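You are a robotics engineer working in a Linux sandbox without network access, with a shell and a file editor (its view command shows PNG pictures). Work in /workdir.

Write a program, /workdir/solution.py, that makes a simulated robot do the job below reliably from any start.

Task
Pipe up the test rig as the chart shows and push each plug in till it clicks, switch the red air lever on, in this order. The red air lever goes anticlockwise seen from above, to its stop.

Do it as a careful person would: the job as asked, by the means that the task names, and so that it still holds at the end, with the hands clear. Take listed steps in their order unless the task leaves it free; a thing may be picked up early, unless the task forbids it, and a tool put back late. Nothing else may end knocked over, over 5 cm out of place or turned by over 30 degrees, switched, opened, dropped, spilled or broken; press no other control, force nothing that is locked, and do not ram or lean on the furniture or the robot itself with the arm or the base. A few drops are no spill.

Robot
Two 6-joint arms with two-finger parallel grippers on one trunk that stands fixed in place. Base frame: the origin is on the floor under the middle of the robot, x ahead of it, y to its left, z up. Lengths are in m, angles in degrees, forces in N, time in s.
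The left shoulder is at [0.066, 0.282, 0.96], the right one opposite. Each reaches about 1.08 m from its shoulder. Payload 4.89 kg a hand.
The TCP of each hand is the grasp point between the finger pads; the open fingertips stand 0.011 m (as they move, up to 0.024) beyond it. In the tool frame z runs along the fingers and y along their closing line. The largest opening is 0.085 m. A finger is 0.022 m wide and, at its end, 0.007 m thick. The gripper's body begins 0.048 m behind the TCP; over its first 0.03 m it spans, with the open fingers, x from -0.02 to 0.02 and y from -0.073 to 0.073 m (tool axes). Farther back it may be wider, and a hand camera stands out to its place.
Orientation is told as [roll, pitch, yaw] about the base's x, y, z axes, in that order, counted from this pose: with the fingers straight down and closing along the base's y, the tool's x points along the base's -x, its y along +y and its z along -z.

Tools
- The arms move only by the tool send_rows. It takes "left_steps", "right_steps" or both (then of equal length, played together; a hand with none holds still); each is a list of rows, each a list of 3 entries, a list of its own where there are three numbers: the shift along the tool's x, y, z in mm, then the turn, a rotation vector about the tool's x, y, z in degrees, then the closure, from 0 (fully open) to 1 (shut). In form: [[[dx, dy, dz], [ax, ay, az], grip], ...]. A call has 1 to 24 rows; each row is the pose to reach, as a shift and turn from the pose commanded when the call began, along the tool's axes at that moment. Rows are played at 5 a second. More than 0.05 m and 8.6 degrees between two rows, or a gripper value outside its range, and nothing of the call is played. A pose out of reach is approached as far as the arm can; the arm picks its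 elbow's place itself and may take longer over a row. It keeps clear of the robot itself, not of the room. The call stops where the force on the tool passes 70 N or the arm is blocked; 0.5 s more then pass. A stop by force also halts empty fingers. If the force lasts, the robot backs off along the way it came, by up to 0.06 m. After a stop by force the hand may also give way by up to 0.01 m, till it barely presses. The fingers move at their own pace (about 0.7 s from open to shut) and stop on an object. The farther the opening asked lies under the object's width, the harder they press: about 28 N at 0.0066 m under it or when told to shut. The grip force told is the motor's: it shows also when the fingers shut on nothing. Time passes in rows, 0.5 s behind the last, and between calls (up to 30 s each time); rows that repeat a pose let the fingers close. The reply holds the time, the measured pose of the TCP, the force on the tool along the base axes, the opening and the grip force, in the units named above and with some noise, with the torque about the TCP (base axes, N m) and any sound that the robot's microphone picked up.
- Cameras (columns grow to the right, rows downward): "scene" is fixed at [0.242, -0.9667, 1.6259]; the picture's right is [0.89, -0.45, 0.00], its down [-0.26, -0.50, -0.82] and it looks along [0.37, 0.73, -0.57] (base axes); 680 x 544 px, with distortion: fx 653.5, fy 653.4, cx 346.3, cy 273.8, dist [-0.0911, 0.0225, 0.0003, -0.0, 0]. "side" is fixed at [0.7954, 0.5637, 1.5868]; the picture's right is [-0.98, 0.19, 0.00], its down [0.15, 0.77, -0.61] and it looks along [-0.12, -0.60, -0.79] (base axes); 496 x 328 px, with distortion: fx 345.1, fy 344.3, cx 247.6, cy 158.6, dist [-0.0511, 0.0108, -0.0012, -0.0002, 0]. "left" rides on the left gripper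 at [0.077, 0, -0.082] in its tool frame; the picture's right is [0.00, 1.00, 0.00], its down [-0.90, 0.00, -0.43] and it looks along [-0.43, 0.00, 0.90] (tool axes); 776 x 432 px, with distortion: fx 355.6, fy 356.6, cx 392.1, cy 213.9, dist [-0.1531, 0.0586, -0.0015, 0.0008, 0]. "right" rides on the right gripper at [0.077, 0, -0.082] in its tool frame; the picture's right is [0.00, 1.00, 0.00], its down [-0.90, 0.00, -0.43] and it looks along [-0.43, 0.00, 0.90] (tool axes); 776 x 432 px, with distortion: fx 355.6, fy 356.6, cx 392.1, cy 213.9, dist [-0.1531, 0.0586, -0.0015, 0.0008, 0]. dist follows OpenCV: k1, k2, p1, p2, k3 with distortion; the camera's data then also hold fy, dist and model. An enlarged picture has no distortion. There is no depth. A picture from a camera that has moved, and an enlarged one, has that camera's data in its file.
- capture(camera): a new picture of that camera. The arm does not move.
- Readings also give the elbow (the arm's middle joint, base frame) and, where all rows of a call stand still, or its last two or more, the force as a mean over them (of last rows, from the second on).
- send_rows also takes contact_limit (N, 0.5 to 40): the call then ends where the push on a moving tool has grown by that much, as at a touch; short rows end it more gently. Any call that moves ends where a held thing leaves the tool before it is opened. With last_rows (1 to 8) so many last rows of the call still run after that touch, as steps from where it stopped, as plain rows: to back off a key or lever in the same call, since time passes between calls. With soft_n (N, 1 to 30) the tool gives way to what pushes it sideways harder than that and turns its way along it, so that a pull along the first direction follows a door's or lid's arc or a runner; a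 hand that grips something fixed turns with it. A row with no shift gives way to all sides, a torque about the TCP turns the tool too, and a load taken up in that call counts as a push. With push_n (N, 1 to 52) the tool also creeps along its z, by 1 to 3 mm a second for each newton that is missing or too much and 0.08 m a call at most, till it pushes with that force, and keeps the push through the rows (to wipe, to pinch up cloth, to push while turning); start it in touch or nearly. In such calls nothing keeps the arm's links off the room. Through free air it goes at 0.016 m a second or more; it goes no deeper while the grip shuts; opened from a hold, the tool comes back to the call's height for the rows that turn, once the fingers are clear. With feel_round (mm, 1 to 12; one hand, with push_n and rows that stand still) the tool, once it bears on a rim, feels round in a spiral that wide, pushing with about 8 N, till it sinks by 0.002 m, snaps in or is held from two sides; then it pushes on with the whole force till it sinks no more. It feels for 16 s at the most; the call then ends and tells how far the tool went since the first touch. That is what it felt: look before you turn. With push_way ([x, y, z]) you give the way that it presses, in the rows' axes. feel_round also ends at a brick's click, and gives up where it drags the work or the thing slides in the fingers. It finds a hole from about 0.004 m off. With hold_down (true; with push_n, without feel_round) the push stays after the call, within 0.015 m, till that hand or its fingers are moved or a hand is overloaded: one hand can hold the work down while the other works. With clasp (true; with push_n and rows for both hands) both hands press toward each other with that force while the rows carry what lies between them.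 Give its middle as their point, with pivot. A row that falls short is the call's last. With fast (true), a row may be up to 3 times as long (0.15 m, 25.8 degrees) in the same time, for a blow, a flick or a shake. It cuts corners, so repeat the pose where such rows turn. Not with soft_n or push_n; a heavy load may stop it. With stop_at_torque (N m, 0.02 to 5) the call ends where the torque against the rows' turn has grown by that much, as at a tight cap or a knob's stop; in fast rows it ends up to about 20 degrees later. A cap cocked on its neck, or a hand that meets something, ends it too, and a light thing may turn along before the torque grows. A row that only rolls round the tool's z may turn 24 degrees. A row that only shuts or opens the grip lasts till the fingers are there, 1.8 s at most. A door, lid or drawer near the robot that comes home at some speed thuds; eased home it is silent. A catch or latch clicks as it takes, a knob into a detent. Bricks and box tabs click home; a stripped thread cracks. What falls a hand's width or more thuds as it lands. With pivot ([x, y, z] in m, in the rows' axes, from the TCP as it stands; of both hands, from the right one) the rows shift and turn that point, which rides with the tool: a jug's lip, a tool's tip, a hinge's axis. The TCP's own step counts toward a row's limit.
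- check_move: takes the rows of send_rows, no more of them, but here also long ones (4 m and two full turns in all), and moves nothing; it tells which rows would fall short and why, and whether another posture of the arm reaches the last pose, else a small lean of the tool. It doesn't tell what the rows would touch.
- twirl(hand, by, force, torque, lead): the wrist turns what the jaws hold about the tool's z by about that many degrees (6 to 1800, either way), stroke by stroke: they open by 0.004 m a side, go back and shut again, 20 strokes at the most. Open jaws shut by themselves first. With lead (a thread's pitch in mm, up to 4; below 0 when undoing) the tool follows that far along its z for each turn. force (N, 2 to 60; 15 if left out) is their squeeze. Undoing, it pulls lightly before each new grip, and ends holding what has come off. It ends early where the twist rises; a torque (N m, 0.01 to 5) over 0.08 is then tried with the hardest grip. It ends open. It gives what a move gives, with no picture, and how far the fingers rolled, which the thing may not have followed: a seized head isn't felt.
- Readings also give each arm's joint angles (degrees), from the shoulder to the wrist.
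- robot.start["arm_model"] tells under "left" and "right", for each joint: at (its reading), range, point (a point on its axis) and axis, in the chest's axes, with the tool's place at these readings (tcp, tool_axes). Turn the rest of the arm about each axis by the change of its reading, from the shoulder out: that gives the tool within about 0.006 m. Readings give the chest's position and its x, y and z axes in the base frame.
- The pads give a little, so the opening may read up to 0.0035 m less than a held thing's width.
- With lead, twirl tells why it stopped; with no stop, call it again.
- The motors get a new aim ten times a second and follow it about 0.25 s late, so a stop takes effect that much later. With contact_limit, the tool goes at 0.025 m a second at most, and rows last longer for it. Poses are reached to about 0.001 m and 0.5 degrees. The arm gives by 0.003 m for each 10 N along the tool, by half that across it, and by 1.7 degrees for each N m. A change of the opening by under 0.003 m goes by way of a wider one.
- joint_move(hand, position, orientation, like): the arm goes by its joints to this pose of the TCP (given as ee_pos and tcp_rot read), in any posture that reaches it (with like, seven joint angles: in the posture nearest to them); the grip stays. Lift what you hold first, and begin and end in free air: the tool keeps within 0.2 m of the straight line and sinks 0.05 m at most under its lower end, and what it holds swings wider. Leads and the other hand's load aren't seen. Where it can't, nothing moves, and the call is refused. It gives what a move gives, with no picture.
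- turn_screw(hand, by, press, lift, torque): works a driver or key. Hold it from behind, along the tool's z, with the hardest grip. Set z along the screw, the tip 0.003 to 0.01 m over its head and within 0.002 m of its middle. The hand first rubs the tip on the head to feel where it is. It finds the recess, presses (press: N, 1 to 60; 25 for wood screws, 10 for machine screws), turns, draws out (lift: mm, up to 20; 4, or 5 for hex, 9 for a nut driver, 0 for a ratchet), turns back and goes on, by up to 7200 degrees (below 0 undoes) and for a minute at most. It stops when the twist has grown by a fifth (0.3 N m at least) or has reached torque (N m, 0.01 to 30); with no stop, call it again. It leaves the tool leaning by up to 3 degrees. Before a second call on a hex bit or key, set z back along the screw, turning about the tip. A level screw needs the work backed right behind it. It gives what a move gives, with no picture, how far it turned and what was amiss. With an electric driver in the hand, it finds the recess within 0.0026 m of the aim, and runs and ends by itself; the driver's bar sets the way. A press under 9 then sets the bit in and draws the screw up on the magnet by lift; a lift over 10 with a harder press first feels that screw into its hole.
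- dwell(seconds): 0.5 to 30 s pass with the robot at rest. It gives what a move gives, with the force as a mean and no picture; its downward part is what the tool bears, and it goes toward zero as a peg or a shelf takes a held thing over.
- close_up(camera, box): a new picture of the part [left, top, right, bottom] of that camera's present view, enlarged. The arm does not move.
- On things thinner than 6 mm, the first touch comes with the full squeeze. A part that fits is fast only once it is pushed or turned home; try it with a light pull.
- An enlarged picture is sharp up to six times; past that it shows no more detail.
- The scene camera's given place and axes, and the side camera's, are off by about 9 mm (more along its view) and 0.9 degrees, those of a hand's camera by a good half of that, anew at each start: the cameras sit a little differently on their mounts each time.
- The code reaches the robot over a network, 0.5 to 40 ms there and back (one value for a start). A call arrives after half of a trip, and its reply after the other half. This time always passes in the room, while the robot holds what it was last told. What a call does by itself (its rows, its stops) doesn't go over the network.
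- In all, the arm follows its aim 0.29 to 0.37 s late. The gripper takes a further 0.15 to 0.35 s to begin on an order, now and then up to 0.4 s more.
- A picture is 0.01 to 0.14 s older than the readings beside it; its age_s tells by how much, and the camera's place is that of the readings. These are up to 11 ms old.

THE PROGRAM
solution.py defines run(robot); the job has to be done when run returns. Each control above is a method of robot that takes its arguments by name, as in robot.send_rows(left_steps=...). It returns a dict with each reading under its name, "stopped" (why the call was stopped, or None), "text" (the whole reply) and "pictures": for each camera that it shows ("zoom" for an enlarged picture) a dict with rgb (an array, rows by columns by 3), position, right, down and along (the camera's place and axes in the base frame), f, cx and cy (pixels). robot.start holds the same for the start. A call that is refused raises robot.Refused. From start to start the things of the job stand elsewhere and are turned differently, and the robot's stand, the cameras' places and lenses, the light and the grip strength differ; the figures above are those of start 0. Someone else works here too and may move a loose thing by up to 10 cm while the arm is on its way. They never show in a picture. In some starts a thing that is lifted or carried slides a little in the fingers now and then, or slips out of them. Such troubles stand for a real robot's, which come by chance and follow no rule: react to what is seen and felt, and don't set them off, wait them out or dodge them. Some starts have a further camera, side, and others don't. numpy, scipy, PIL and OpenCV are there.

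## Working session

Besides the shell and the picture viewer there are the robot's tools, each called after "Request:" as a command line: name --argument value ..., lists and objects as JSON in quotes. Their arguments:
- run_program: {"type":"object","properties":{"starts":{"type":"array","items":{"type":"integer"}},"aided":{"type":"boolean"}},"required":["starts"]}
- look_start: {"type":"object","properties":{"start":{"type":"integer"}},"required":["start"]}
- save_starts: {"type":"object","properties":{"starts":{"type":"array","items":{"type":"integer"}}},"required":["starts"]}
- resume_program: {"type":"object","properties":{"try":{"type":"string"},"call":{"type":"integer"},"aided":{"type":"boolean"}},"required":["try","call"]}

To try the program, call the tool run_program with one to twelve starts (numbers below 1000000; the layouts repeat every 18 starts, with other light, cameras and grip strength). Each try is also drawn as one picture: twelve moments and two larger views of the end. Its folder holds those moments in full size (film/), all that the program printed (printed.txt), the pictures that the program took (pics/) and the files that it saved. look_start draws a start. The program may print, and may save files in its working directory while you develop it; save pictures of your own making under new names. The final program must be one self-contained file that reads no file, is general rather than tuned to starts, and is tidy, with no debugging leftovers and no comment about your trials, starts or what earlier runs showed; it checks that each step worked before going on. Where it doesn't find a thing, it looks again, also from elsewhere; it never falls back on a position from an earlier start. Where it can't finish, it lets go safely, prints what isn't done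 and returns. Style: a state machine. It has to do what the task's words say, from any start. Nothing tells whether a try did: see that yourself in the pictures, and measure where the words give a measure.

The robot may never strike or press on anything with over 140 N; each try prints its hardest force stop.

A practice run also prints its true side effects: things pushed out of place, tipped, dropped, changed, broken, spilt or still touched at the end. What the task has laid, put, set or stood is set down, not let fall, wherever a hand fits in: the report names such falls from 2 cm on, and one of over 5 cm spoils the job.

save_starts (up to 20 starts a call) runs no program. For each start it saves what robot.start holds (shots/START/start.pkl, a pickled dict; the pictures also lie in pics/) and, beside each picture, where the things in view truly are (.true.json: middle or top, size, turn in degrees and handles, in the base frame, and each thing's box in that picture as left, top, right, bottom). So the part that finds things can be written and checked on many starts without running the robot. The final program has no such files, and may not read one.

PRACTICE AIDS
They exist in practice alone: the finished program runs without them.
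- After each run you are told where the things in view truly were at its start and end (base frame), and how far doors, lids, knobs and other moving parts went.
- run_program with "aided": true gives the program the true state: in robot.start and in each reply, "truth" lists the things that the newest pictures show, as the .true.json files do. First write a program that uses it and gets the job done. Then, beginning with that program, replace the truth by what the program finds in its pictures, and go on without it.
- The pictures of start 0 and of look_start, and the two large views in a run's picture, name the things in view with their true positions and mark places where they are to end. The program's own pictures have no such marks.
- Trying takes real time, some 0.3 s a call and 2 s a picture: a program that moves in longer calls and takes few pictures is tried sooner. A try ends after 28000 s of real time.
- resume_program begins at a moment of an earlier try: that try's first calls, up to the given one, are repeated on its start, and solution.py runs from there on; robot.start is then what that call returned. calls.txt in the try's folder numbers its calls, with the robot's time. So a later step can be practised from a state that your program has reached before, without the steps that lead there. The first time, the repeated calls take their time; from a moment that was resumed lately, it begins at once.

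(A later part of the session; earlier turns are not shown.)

```bash
cd /workdir; sed -n 1,280p src/70_job.py
```

```text
# ---------------------------------------------------------------- the job

@dataclasses.dataclass
class Record:
    """What has been tried with the plug that is meant for one port."""

    shifts: int = 0
    carries: int = 0
    changes_of_hand: int = 0
    grasped_badly: bool = False
    has_waited: bool = False  # for a hose that was in its way
    failed_pinches: list = dataclasses.field(default_factory=list)
    unseen_at: list = dataclasses.field(default_factory=list)


class State(enum.Enum):
    SURVEY = "find the ports and the lever, and calibrate the hand cameras"
    READ_CHART = "learn which hose joins which ports"
    CHOOSE = "find the loose plugs and choose the next"
    INSPECT = "look closely at that plug and at what lies round it"
    SHIFT = "draw a badly lying plug to a free place"
    HAUL = "draw in a hose whose loose plug is out of sight"
    GRASP = "take the plug"
    CARRY = "bring it before its port"
    INSERT = "push it in till it clicks"
    LET_GO = "set down whatever the hand still holds, and lift the hand"
    VERIFY = "see that the plugs sit in their ports"
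    RESEAT = "push home a plug that stands out"
    SWITCH_ON = "turn the air lever to its stop"
    WITHDRAW = "take the hands away"
    DONE = "report"


class Job:
    """Each state is the method of its name. It returns the next state, or raises a Setback."""

    MAX_REPEATS = 5  # of a state that is simply tried again
    MAX_SETBACKS = 100  # in all
    MAX_TRIES = 30  # for one hose
    TRIED_AGAIN = (State.SURVEY, State.READ_CHART, State.LET_GO, State.VERIFY, State.SWITCH_ON)

    def __init__(self, robot):
        self.hands = Hands(robot)
        self.setbacks = Counter()
        self.rig = self.bench = None
        self.links = {}  # the two ports of each colour
        self.tries = Counter()  # for each colour
        self.records = defaultdict(Record)  # for each port
        self.in_the_way = self.out_of_sight = None  # the colours of such hoses
        self.hand, self.plug, self.port, self.hold = HANDS[0], None, None, None
        self.grip, self.opening, self.path = None, PLUG_OPENING, None
        self.misses = 0  # close looks in a row that found nothing; the next ones are from elsewhere
        self.shut_heading, self.air_on = None, False

    def run(self):
        state = State.SURVEY
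        while state is not State.DONE:
            try:
                state = self.step(state)
            except (Setback, *FAILED_FITS) as setback:
                print(f"Could not {state.value}: {setback}.")
                state = self.after_setback(state)
        self.report()

    def step(self, state):
        return getattr(self, state.name.lower())()

    def after_setback(self, state):
        self.setbacks[state] += 1
        if state is State.WITHDRAW:
            return State.DONE
        if state not in self.TRIED_AGAIN:
            return State.LET_GO
        return state if self.setbacks[state] < self.MAX_REPEATS else State.WITHDRAW

    def report(self):
        if not self.links:
            print("Not done: the rig or its chart could not be made out, so nothing is piped up.")
        for colour in self.links:
            if self.free_ports(colour):
                print(f"Not done: the {colour} hose is missing in ports {self.free_ports(colour)}.")
        if self.air_on:
            print("Done: the rig is piped up and the air is on.")
        else:
            print("Not done: the air lever is not at its stop.")

    # ------------------------------------------------------------ moves and looks

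    def route(self, hand, pose):
        """The way to a pose that keeps over everything on the bench."""
        floor = self.rig.bench + SAFE_HEIGHT
        now = self.hands.pose(hand)
        return [shifted(end, max(0.0, floor - end.place[2]) * UP) for end in (now, pose)] + [pose]

    def parked(self, hand):
        rig = self.rig
        return Pose(rig.point(-0.3, SIDES[hand] * (rig.half_length + 0.17), 0.3), leaning(5, rig.heading))

    def look_with_both(self, poses):
        """Opens both hands and takes them to the poses, given for the left and the right one."""
        for hand in HANDS:
            self.hands.plan_opening(hand, OPENING)
        self.hands.move_together({hand: self.route(hand, pose) for hand, pose in zip(HANDS, poses)}, rest=2)

    def go_alone(self, hand, pose, opening):
        """Takes one hand to a pose, and the other out of its way."""
        self.hands.plan_opening(hand, opening)
        paths = {each: self.route(each, pose if each == hand else self.parked(each)) for each in HANDS}
        if not self.hands.move_together(paths, rest=2):
            self.hands.move(hand, pose, rest=2)

    def views_round(self, hand, place):
        """Three steep pictures of a place, from different sides. The wrist ends free to turn either way."""
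        views, twist = [], (0, 20, -20)[self.misses % 3]
        for lean, heading in ((3, 55), (3, -55), (-13, 0)):
            pose = looking_at(place, 0.27, lean, self.rig.heading + SIDES[hand] * heading + twist)
            self.go_alone(hand, pose, OPENING)
            views.append(self.hands.view(hand))
        return views

    def look_at_lever(self):
        known = self.bench.lever
        views = self.views_round(self.hand, known.pivot + 0.01 * direction(known.heading + LEVER_TRAVEL / 2))
        lever = find_lever(views, self.rig, known)
        self.misses = 0 if lever else self.misses + 1
        if lever is None:
            raise Setback("the lever is not in sight")
        return lever

    def come_down(self, pose, slack):
        """Brings the working hand gently down to a pose."""
        self.hands.move(self.hand, withdrawn(pose, 0.012), step=0.01, rest=0, contact_limit=5)
        if distance(self.hands.pose(self.hand).place, pose.place) < 0.016:
            self.hands.move(self.hand, pose, step=0.003, contact_limit=5)
        if distance(self.hands.pose(self.hand).place, pose.place) > slack:
            raise Setback("something stopped the hand on its way down")

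    def hover(self, pose, opening):
        """Takes the working hand over a pose and makes sure that the plug still lies where it did.

        A plug that was found again where it had seemed gone is only hidden from here.
        """
        self.go_alone(self.hand, withdrawn(pose, 0.1), opening)
        self.hands.move(self.hand, withdrawn(pose, 0.07))
        view, unseen_at = self.hands.view(self.hand), self.records[self.port].unseen_at
        is_hidden = view.sample(view.clear, self.plug.middle) < 0.5 or count_near(self.plug.middle, unseen_at, 0.004)
        if not is_hidden and likeness(self.plug, [view]) < 0.2:
            unseen_at.append(self.plug.middle)
            raise Setback("the plug is not to be seen where it lay")

    def take_pinch(self, pinch, path):
        """Makes a pinch and the path from it the working hand's next move, if the hand reaches them."""
        self.grip, self.opening, self.path = pinch.pose, pinch.opening, path
        if not self.hands.reaches(self.hand, self.grip, *path):
            self.records[self.port].changes_of_hand += 1
            self.records[self.port].failed_pinches.append(pinch)
            raise Setback("it is out of this hand's reach")

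    def drag(self):
        """Brings the working hand down to its pinch, shuts it and takes it along its path."""
        record = self.records[self.port]
        try:
            self.come_down(self.grip, 0.004)
            self.hands.nudge(self.hand, 0.0005 * UP, rest=0)
            self.hands.set_opening(self.hand, 0.0)
            if not self.holds(2 * (BARREL_RADIUS if self.opening == PLUG_OPENING else HOSE_RADIUS) - 0.0005):
                raise Setback("the fingers missed it")
            record.shifts += 1
            if not self.hands.move(self.hand, *self.path, step=0.01, rest=0, contact_limit=5):
                raise Setback("it did not come all the way")
        except Setback:
            record.failed_pinches.append(Pinch(self.grip, self.opening, 0))
            raise

    def holds(self, width):
        return abs(self.hands.opening(self.hand) - width) < 0.002

    def check_hold(self):
        """Sees how the plug sits in the working hand. Its range from the camera is taken to be unchanged."""
        if not self.holds(2 * BARREL_RADIUS):
            raise Setback("the fingers do not hold just the plug")
        tool, before = self.hands.pose(self.hand), self.hold
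        guesses = [Hold(before.middle, before.rise + tilt).plug(self.plug.colour, tool) for tilt in (0, 12, -12)]
        view = self.hands.close_view(self.hand, guesses[0].point([-0.04, 0.05])).with_dark(self.bench.blocks)
        patch = Patch(view, guesses[0], 0.001)
        plug = min((fitted(guess, [view], slack=(0.002, 0.001, 0.002, 10, 3)) for guess in guesses),
                   key=lambda plug: np.sum(patch.errors(plug) ** 2))
        self.hold = Hold.of(plug, tool)
        has_slid = distance(self.hold.middle, before.middle) > 0.0025 or abs(self.hold.rise) > 10
        if has_slid or self.hold.middle[0] < AHEAD - 0.0045 or not shows_barrel(plug, [view]):
            raise Setback("the plug does not sit well in the fingers")

    def before_port(self, gap, lift=0.0):
        """The pose that sets the held plug in line with its port, with that gap between them."""
        tool = Pose(np.zeros(3), leaning(LEAN - self.hold.rise, self.rig.heading))
        tip = self.hold.plug(self.plug.colour, tool).point(TIP_END)
        return shifted(tool, self.rig.ports[self.port] - gap * self.rig.inward + lift * UP - tip)

    def gap_to_port(self):
        tip = self.hold.plug(self.plug.colour, self.hands.pose(self.hand)).point(TIP_END)
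        return (self.rig.ports[self.port] - tip) @ self.rig.inward

    def approach_port(self):
        """Brings the held plug's tip into its port, or to the first touch."""
        way_in = [[self.before_port(0.018, CARRY_LIFT), self.before_port(0.014)]]
        way_in += [[self.before_port(gap)] for gap in (0.007, 0.003, -0.007)]
        for poses in way_in:
            if not self.hands.move(self.hand, *poses, step=0.003 if len(poses) == 1 else 0.01, contact_limit=6):
                break
        if not self.holds(2 * BARREL_RADIUS):
            raise Setback("it slipped out")

    def push(self):
        return -self.hands.force(self.hand) @ self.rig.inward

    def push_home(self, travel):
        """Pushes the held plug on by so much and then harder till it clicks; then eases off."""
        for length in (travel + CLICK_FORCE * GIVE, 0.003, 0.003):
            if "snap" in self.hands.heard or self.push() > CLICK_FORCE + 5:
                break
            if not self.hands.nudge(self.hand, length * self.rig.inward, step=0.002, contact_limit=30):
                break
        if self.push() > 3:
            self.hands.nudge(self.hand, -self.push() * GIVE * self.rig.inward, step=0.003)

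    def release(self):
        """Opens the working hand and lifts it, giving in to the pull of any hose that clings to the fingers."""
        hands, hand = self.hands, self.hand
        if hands.closure[hand] == 1.0:
            hands.set_opening(hand, max(self.opening, hands.opening(hand) + 0.006))
        goal = withdrawn(hands.pose(hand), 0.09)
        for _ in range(5):
            if hands.move(hand, goal, step=0.02, rest=0, contact_limit=5):
                break
            slack = 0.02 * direction(heading_of(hands.force(hand)))
            if self.bench.hand_fits(shifted(hands.pose(hand), slack), hands.opening(hand)):
                hands.nudge(hand, slack, step=0.01, rest=0)
                goal = shifted(goal, slack)

    def loose_plugs(self, colour, views, grid):
        """The more tries a hose has taken, the less like a plug a thing may look."""
        least_likeness = np.interp(self.tries[colour], (4, 12), (0.45, 0.25))
        return find_plugs(colour, views, grid, self.bench.has_room, least_likeness)

    def free_ports(self, colour):
        return [port for port in self.links[colour] if port not in self.bench.seated]

    def hand_between(self, place):
        """The hand that best reaches both the place and the port that is to be filled."""
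        side = self.rig.local(place)[1] + self.rig.local(self.rig.ports[self.port])[1]
        return HANDS[(side < 0.14) ^ (self.records[self.port].changes_of_hand % 2)]

    def hoses_to_do(self):
        return [colour for colour in self.links if self.free_ports(colour) and self.tries[colour] < self.MAX_TRIES]

    # ------------------------------------------------------------ the states

    def survey(self):
        hands, attempt = self.hands, self.setbacks[State.SURVEY]
        offset = np.array([(0, 0, 0), (0, 0.08, 0.02), (0, -0.08, 0.02), (-0.08, 0, 0.05), (0.05, 0, 0.05)][attempt])
        views = {hand: [] for hand in HANDS}

        def look(poses):
            hands.move_together({hand: [pose] for hand, pose in zip(HANDS, poses)}, rest=3)
            for hand in HANDS:
                views[hand].append(hands.view(hand))

        for ahead, height in ((0.66, 1.02), (0.68, 0.92)):
            look(Pose(offset + [ahead, SIDES[hand] * 0.18, height], leaning(25, 0)) for hand in HANDS)
        rows = {hand: longest_row(rings_in_pair(*views[hand]), 0.006) for hand in HANDS}
        if min(map(len, rows.values())) < 3:
            raise Setback("too few ports are in sight")
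        rough = Rig(longest_row(np.vstack(list(rows.values())), 0.02))
        for range_, lean, heading in ((0.22, 40, 0), (0.22, 30, 35), (0.26, 5, 0), (0.22, 30, -35), (0.2, 45, -10)):
            look(looking_at(rough.point(0, SIDES[hand] * 0.17, PORT_HEIGHT), range_, lean, rough.heading + heading)
                 for hand in HANDS)
        self.rig, hands.mounts = calibrate(views, rows)
        lever = find_lever(views["left"], self.rig) or find_lever(views["right"], self.rig)
        if lever is None:
            raise Setback("the lever is not in sight")
```

```bash
cd /workdir; sed -n 281,540p src/70_job.py
```

```text
        hands.whites = {hand: bench_white(views[hand], self.rig) for hand in HANDS}
        self.bench = Bench(self.rig, lever)
        return State.READ_CHART

    def read_chart(self):
        rig, attempt = self.rig, self.setbacks[State.READ_CHART]
        side, lean = ((0, 30), (-0.1, 22), (0.08, 22), (-0.05, 40), (0.05, 15))[attempt]
        self.look_with_both(looking_at(rig.point(0, SIDES[hand] * 0.16, 0.055), 0.26, lean + 10, rig.heading)
                            for hand in HANDS)
        ends = (-0.04, rig.half_length + 0.04)
        labels = [self.hands.close_view(hand, [rig.point(0, SIDES[hand] * end, 0.06) for end in ends])
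                  for hand in HANDS]
        self.go_alone("right", looking_at(rig.point(0.2, side, 0.17), 0.5, lean, rig.heading), OPENING)
        _, field = chart_rows(self.hands.view("right"), rig)
        chart = self.hands.close_view("right", field(-0.5, 2.3, -1.2, 4.8)[::8, ::8].reshape(-1, 3))
        self.links = links_of_chart(chart, labels, rig)
        print("The chart joins these ports, counted from the right:", self.links)
        return State.CHOOSE

    def choose(self):
        rig, bench, colours = self.rig, self.bench, self.hoses_to_do()
        if not colours or "pop" in self.hands.heard:
            return State.VERIFY
        grid = bench.grid(rig.point(-0.15, 0, 0), rig.half_length + 0.35, 0.2, 0.002)
        for depth, side, height, lean in np.roll(OVERVIEWS, -self.misses, axis=0):
            self.look_with_both(Pose(rig.point(depth, SIDES[hand] * side, height), leaning(lean, rig.heading))
                                for hand in HANDS)
            views = [self.hands.view(hand).leave_out(bench.lever_parts) for hand in HANDS]
            loose = {colour: self.loose_plugs(colour, views, grid)[:len(self.free_ports(colour))] for colour in colours}
            colour = self.next_hose(loose)
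            if len(loose[colour]) == len(self.free_ports(colour)):
                break
        self.tries[colour] += 1 if loose[colour] else 3
        self.out_of_sight = None if loose[colour] else colour
        if not loose[colour]:
            print(f"No loose {colour} plug is in sight.")
            return State.VERIFY
        self.plug, self.port = self.next_plug(loose[colour], self.free_ports(colour))
        self.hand = self.hand_between(self.plug.middle)
        return State.INSPECT

    def next_hose(self, loose):
        """A hose that is in the way or begun comes first, one that resists last; else the order that hinders least."""
        costs = {(first, later): self.bench.hindrance(self.links[first], self.free_ports(later), loose[later])
                 for first, later in itertools.permutations(loose, 2)}
        order = min(itertools.permutations(loose),
                    key=lambda colours: sum(costs[pair] for pair in itertools.combinations(colours, 2)))
        return min(order, key=lambda colour: (self.tries[colour] // 10, colour != self.in_the_way,
                                              len(self.free_ports(colour))))

    def next_plug(self, plugs, ports):
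        """The right plug goes to the right port. The one that leads the way goes first, if a hand fits in."""
        plugs = sorted(plugs, key=lambda plug: self.rig.local(plug.middle)[1])
        if len(plugs) < len(ports):
            return plugs[0], min(ports, key=lambda port: distance(self.rig.ports[port], plugs[0].middle))
        leftward = (self.rig.ports[ports].mean(0) - np.mean([plug.middle for plug in plugs], 0)) @ self.rig.along > 0
        pairs = list(zip(plugs, ports))[::-1 if leftward else 1]
        return max(pairs, key=lambda pair: self.bench.can_grasp(pair[0], self.bench.grasp_pose(pair[0])))

    def inspect(self):
        bench, record = self.bench, self.records[self.port]
        views = [view.leave_out(bench.lever_parts) for view in self.views_round(self.hand, self.plug.middle)]
        near = self.loose_plugs(self.plug.colour, views, bench.grid(self.plug.middle, 0.05, 0.05, 0.001))
        self.misses = 0 if near else self.misses + 1
        if not near:
            raise Setback("the plug no longer lies where it did")
        self.plug = min(near, key=lambda plug: distance(plug.middle, self.plug.middle))
        for port in self.free_ports(self.plug.colour):
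            if distance(self.plug.middle, bench.seat(port, self.plug.colour).middle) < 0.008:
                self.port = port
                return State.RESEAT
        hose = trace_hose(self.plug, views, self.rig, 0.15)
        things = obstacles_round(self.plug, hose, views, self.rig)
        obstacles = np.vstack(list(things.values()))
        self.grip, self.opening = bench.plan_grasp(self.plug, obstacles, record.shifts), PLUG_OPENING
        if self.grip is not None and not record.grasped_badly:
            if self.hands.reaches(self.hand, self.grip, bench.grasp_pose(bench.seat(self.port, self.plug.colour))):
                return State.GRASP
            record.changes_of_hand += 1
        colour = bench.hose_in_the_way(self.plug, things)
        if record.shifts and not record.has_waited and colour in self.hoses_to_do():
            print(f"The {colour} hose is in the way of a {self.plug.colour} plug, so it comes first.")
            self.in_the_way, record.has_waited = colour, True
            return State.CHOOSE
        pinches = bench.plug_pinches(self.plug) + bench.hose_pinches(hose)
        pinch = bench.best_pinch(pinches, obstacles, record.failed_pinches)
        self.take_pinch(pinch, bench.plan_shift(self.plug, pinch, obstacles, self.port, record.shifts % 2 == 1))
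        return State.SHIFT

    def shift(self):
        print(f"Shifting a {self.plug.colour} plug to a free place.")
        self.hover(self.grip, self.opening)
        self.records[self.port].grasped_badly = False
        self.drag()
        return State.LET_GO

    def haul(self):
        bench, colour = self.bench, self.out_of_sight
        print(f"Following the {colour} hose from its seated plug to draw it in.")
        self.port, filled = sorted(self.links[colour], key=lambda port: port in bench.seated)
        seat = bench.seat(filled, colour)
        self.hand = self.hand_between(seat.middle)
        views = self.views_round(self.hand, bench.lying_at(seat.point(-0.16)))
        hose = trace_hose(seat, views, self.rig, 0.27)[::-1]
        if len(hose) < 10:
            raise Setback("the hose is not to be followed")
        things = obstacles_round(Plug(colour, hose[0], unit(hose[0] - hose[4])), hose, views, self.rig)
        obstacles = np.vstack(list(things.values()))
        pinch = bench.best_pinch(bench.hose_pinches(hose), obstacles, self.records[self.port].failed_pinches)
        self.take_pinch(pinch, bench.plan_haul(seat, pinch, self.port))
        self.go_alone(self.hand, withdrawn(self.grip, 0.07), self.opening)
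        self.drag()
        return State.LET_GO

    def grasp(self):
        self.hover(self.grip, self.opening)
        try:
            self.come_down(self.grip, 0.0035)
            self.hands.set_opening(self.hand, 0.0)
            self.hold = Hold.of(self.plug, self.hands.pose(self.hand))
            self.check_hold()
        except Setback:
            self.records[self.port].grasped_badly = True
            raise
        return State.CARRY

    def carry(self):
        record = self.records[self.port]
        start, end = self.hands.pose(self.hand), self.before_port(0.07, CARRY_LIFT)
        drawn = shifted(start, 0.004 * UP - 0.015 * self.plug.axis)
        clear = shifted(drawn, -max(0.0, self.rig.local(drawn.place)[0] + 0.085) * self.rig.inward)
        lifted = shifted(clear, (end.place - clear.place) * UP)
        off_heading = wrapped(self.plug.heading - self.rig.heading)
        turned = Pose(lifted.place, spin(np.clip(off_heading, -90, 90) - off_heading) @ lifted.axes)
        limit = 5 + 2 * min(2, record.carries)
        record.carries += 1
        if not self.hands.move(self.hand, drawn, clear, lifted, turned, end, step=0.015, contact_limit=limit):
            raise Setback("its hose caught on something" if self.holds(2 * BARREL_RADIUS) else "it slipped out")
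        return State.INSERT

    def insert(self):
        hands, hand = self.hands, self.hand
        hands.heard.discard("snap")
        for _ in range(3):
            self.check_hold()
            self.approach_port()
            if "snap" not in hands.heard and abs(self.gap_to_port()) < 0.0045:
                hands.feel_round(hand, self.rig.inward, CLICK_FORCE)
            if "snap" in hands.heard or self.gap_to_port() < -0.0045:
                self.push_home(self.gap_to_port() + TIP_END - BARREL_HALF)
            if "snap" in hands.heard:
                print(f"A {self.plug.colour} plug clicked into port {self.port}.")
                self.bench.seated[self.port] = self.plug.colour
                del self.records[self.port]
                self.release()
                return State.CHOOSE
            hands.nudge(hand, min(0.0, self.gap_to_port() - 0.016) * self.rig.inward, step=0.003, rest=0)
            hands.move(hand, self.before_port(0.018, CARRY_LIFT), self.before_port(0.07, CARRY_LIFT), step=0.015)
        raise Setback("it did not click")

    def let_go(self):
        hands, hand = self.hands, self.hand
        if hands.closure[hand] == 1.0 and hands.opening(hand) > 0.002:
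            now = hands.pose(hand)
            if self.rig.local(now.place)[2] > self.rig.local(self.grip.place)[2] + 0.018:
                clear = shifted(now, -max(0.0, self.rig.local(now.place)[0] + 0.1) * self.rig.inward)
                hands.move(hand, clear, step=0.015, rest=0, contact_limit=6)
            lowest = self.bench.over_bench(shifted(hands.pose(hand), -SAFE_HEIGHT * UP), 0.001)
            hands.move(hand, lowest, step=0.004, rest=0, contact_limit=4)
        if self.rig.local(hands.pose(hand).place)[2] < 0.1:
            self.release()
        return State.CHOOSE if sum(self.setbacks.values()) < self.MAX_SETBACKS else State.WITHDRAW

    def verify(self):
        rig, bench = self.rig, self.bench
        self.hands.heard.clear()
        views = []
        for lean, heading in ((-10, 0), (3, -30)):
            self.look_with_both(looking_at(rig.point(-0.02, side * 0.16, PORT_HEIGHT), 0.26, lean,
                                           rig.heading + side * heading) for side in SIDES.values())
            views += [self.hands.view(hand) for hand in HANDS]
        gaps = {}
        for colour, ports in self.links.items():
            for port in ports:
                found = plug_at_seat(bench.seat(port, colour), views)
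                if found is None:
                    if bench.seated.pop(port, None):
                        print(f"The {colour} plug has come out of port {port}.")
                elif self.tries[colour] < self.MAX_TRIES:
                    gaps[port] = found, distance(found.middle, bench.seat(port, colour).middle)
        for port, (plug, gap) in gaps.items():
            if gap > 0.004 or port not in bench.seated:
                self.plug, self.port = plug, port
                return State.RESEAT
        if len(bench.seated) == len(rig.ports):
            return State.SWITCH_ON
        if self.out_of_sight in self.hoses_to_do() and len(self.free_ports(self.out_of_sight)) == 1:
            return State.HAUL
        return State.CHOOSE if self.hoses_to_do() else State.WITHDRAW

    def reseat(self):
        print(f"Pushing the {self.plug.colour} plug in port {self.port} home again.")
        self.tries[self.plug.colour] += 3
        self.hand = HANDS[int(self.rig.local(self.plug.middle)[1] < 0.07)]
        self.grip, self.opening = self.bench.grasp_pose(self.plug), PLUG_OPENING
        self.go_alone(self.hand, withdrawn(self.grip, 0.07), self.opening)
        self.come_down(self.grip, 0.004)
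        self.hands.set_opening(self.hand, 0.0)
        if self.holds(2 * BARREL_RADIUS):
            self.push_home(distance(self.plug.middle, self.bench.seat(self.port, self.plug.colour).middle))
            self.bench.seated[self.port] = self.plug.colour
        self.release()
        return State.VERIFY

    def switch_on(self):
        hands, hand = self.hands, HANDS[int(self.rig.local(self.bench.lever.pivot)[1] < 0)]
        self.hand, self.opening = hand, LEVER_OPENING
        lever = self.look_at_lever()
        if self.shut_heading is None:
            self.shut_heading = lever.heading

        def astride(turn):
            place = lever.pivot + 0.68 * HANDLE_LENGTH * direction(lever.heading + turn) + (FINGER_END - 0.008) * UP
            return Pose(place, leaning(0, lever.heading + turn + 180))

        def reached():
            return wrapped(heading_of(hands.pose(hand).place - lever.pivot) - lever.heading)

        self.go_alone(hand, withdrawn(astride(0), 0.05), self.opening)
        self.come_down(astride(0), 0.003)
        free_turn = max(0.0, LEVER_TRAVEL - 8 - wrapped(lever.heading - self.shut_heading))
        hands.move(hand, *map(astride, np.linspace(0, free_turn, 18)), rest=0, contact_limit=14)
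        stopped = not hands.move(hand, *map(astride, reached() + np.arange(2, 48, 2)), contact_limit=10)
        eased = astride(reached() - 3)
        hands.move(hand, eased, withdrawn(eased, 0.07), step=0.02)
        turned = wrapped(self.look_at_lever().heading - self.shut_heading)
        if not stopped or turned < LEVER_TRAVEL - 5:
            raise Setback(f"it has turned by {turned:.0f} degrees and is not at its stop")
        print(f"The air lever has turned by {turned:.0f} degrees to its stop.")
        self.air_on = True
        return State.WITHDRAW

    def withdraw(self):
        if self.rig is not None:
            self.look_with_both(map(self.parked, HANDS))
        return State.DONE


def run(robot):
    Job(robot).run()
```

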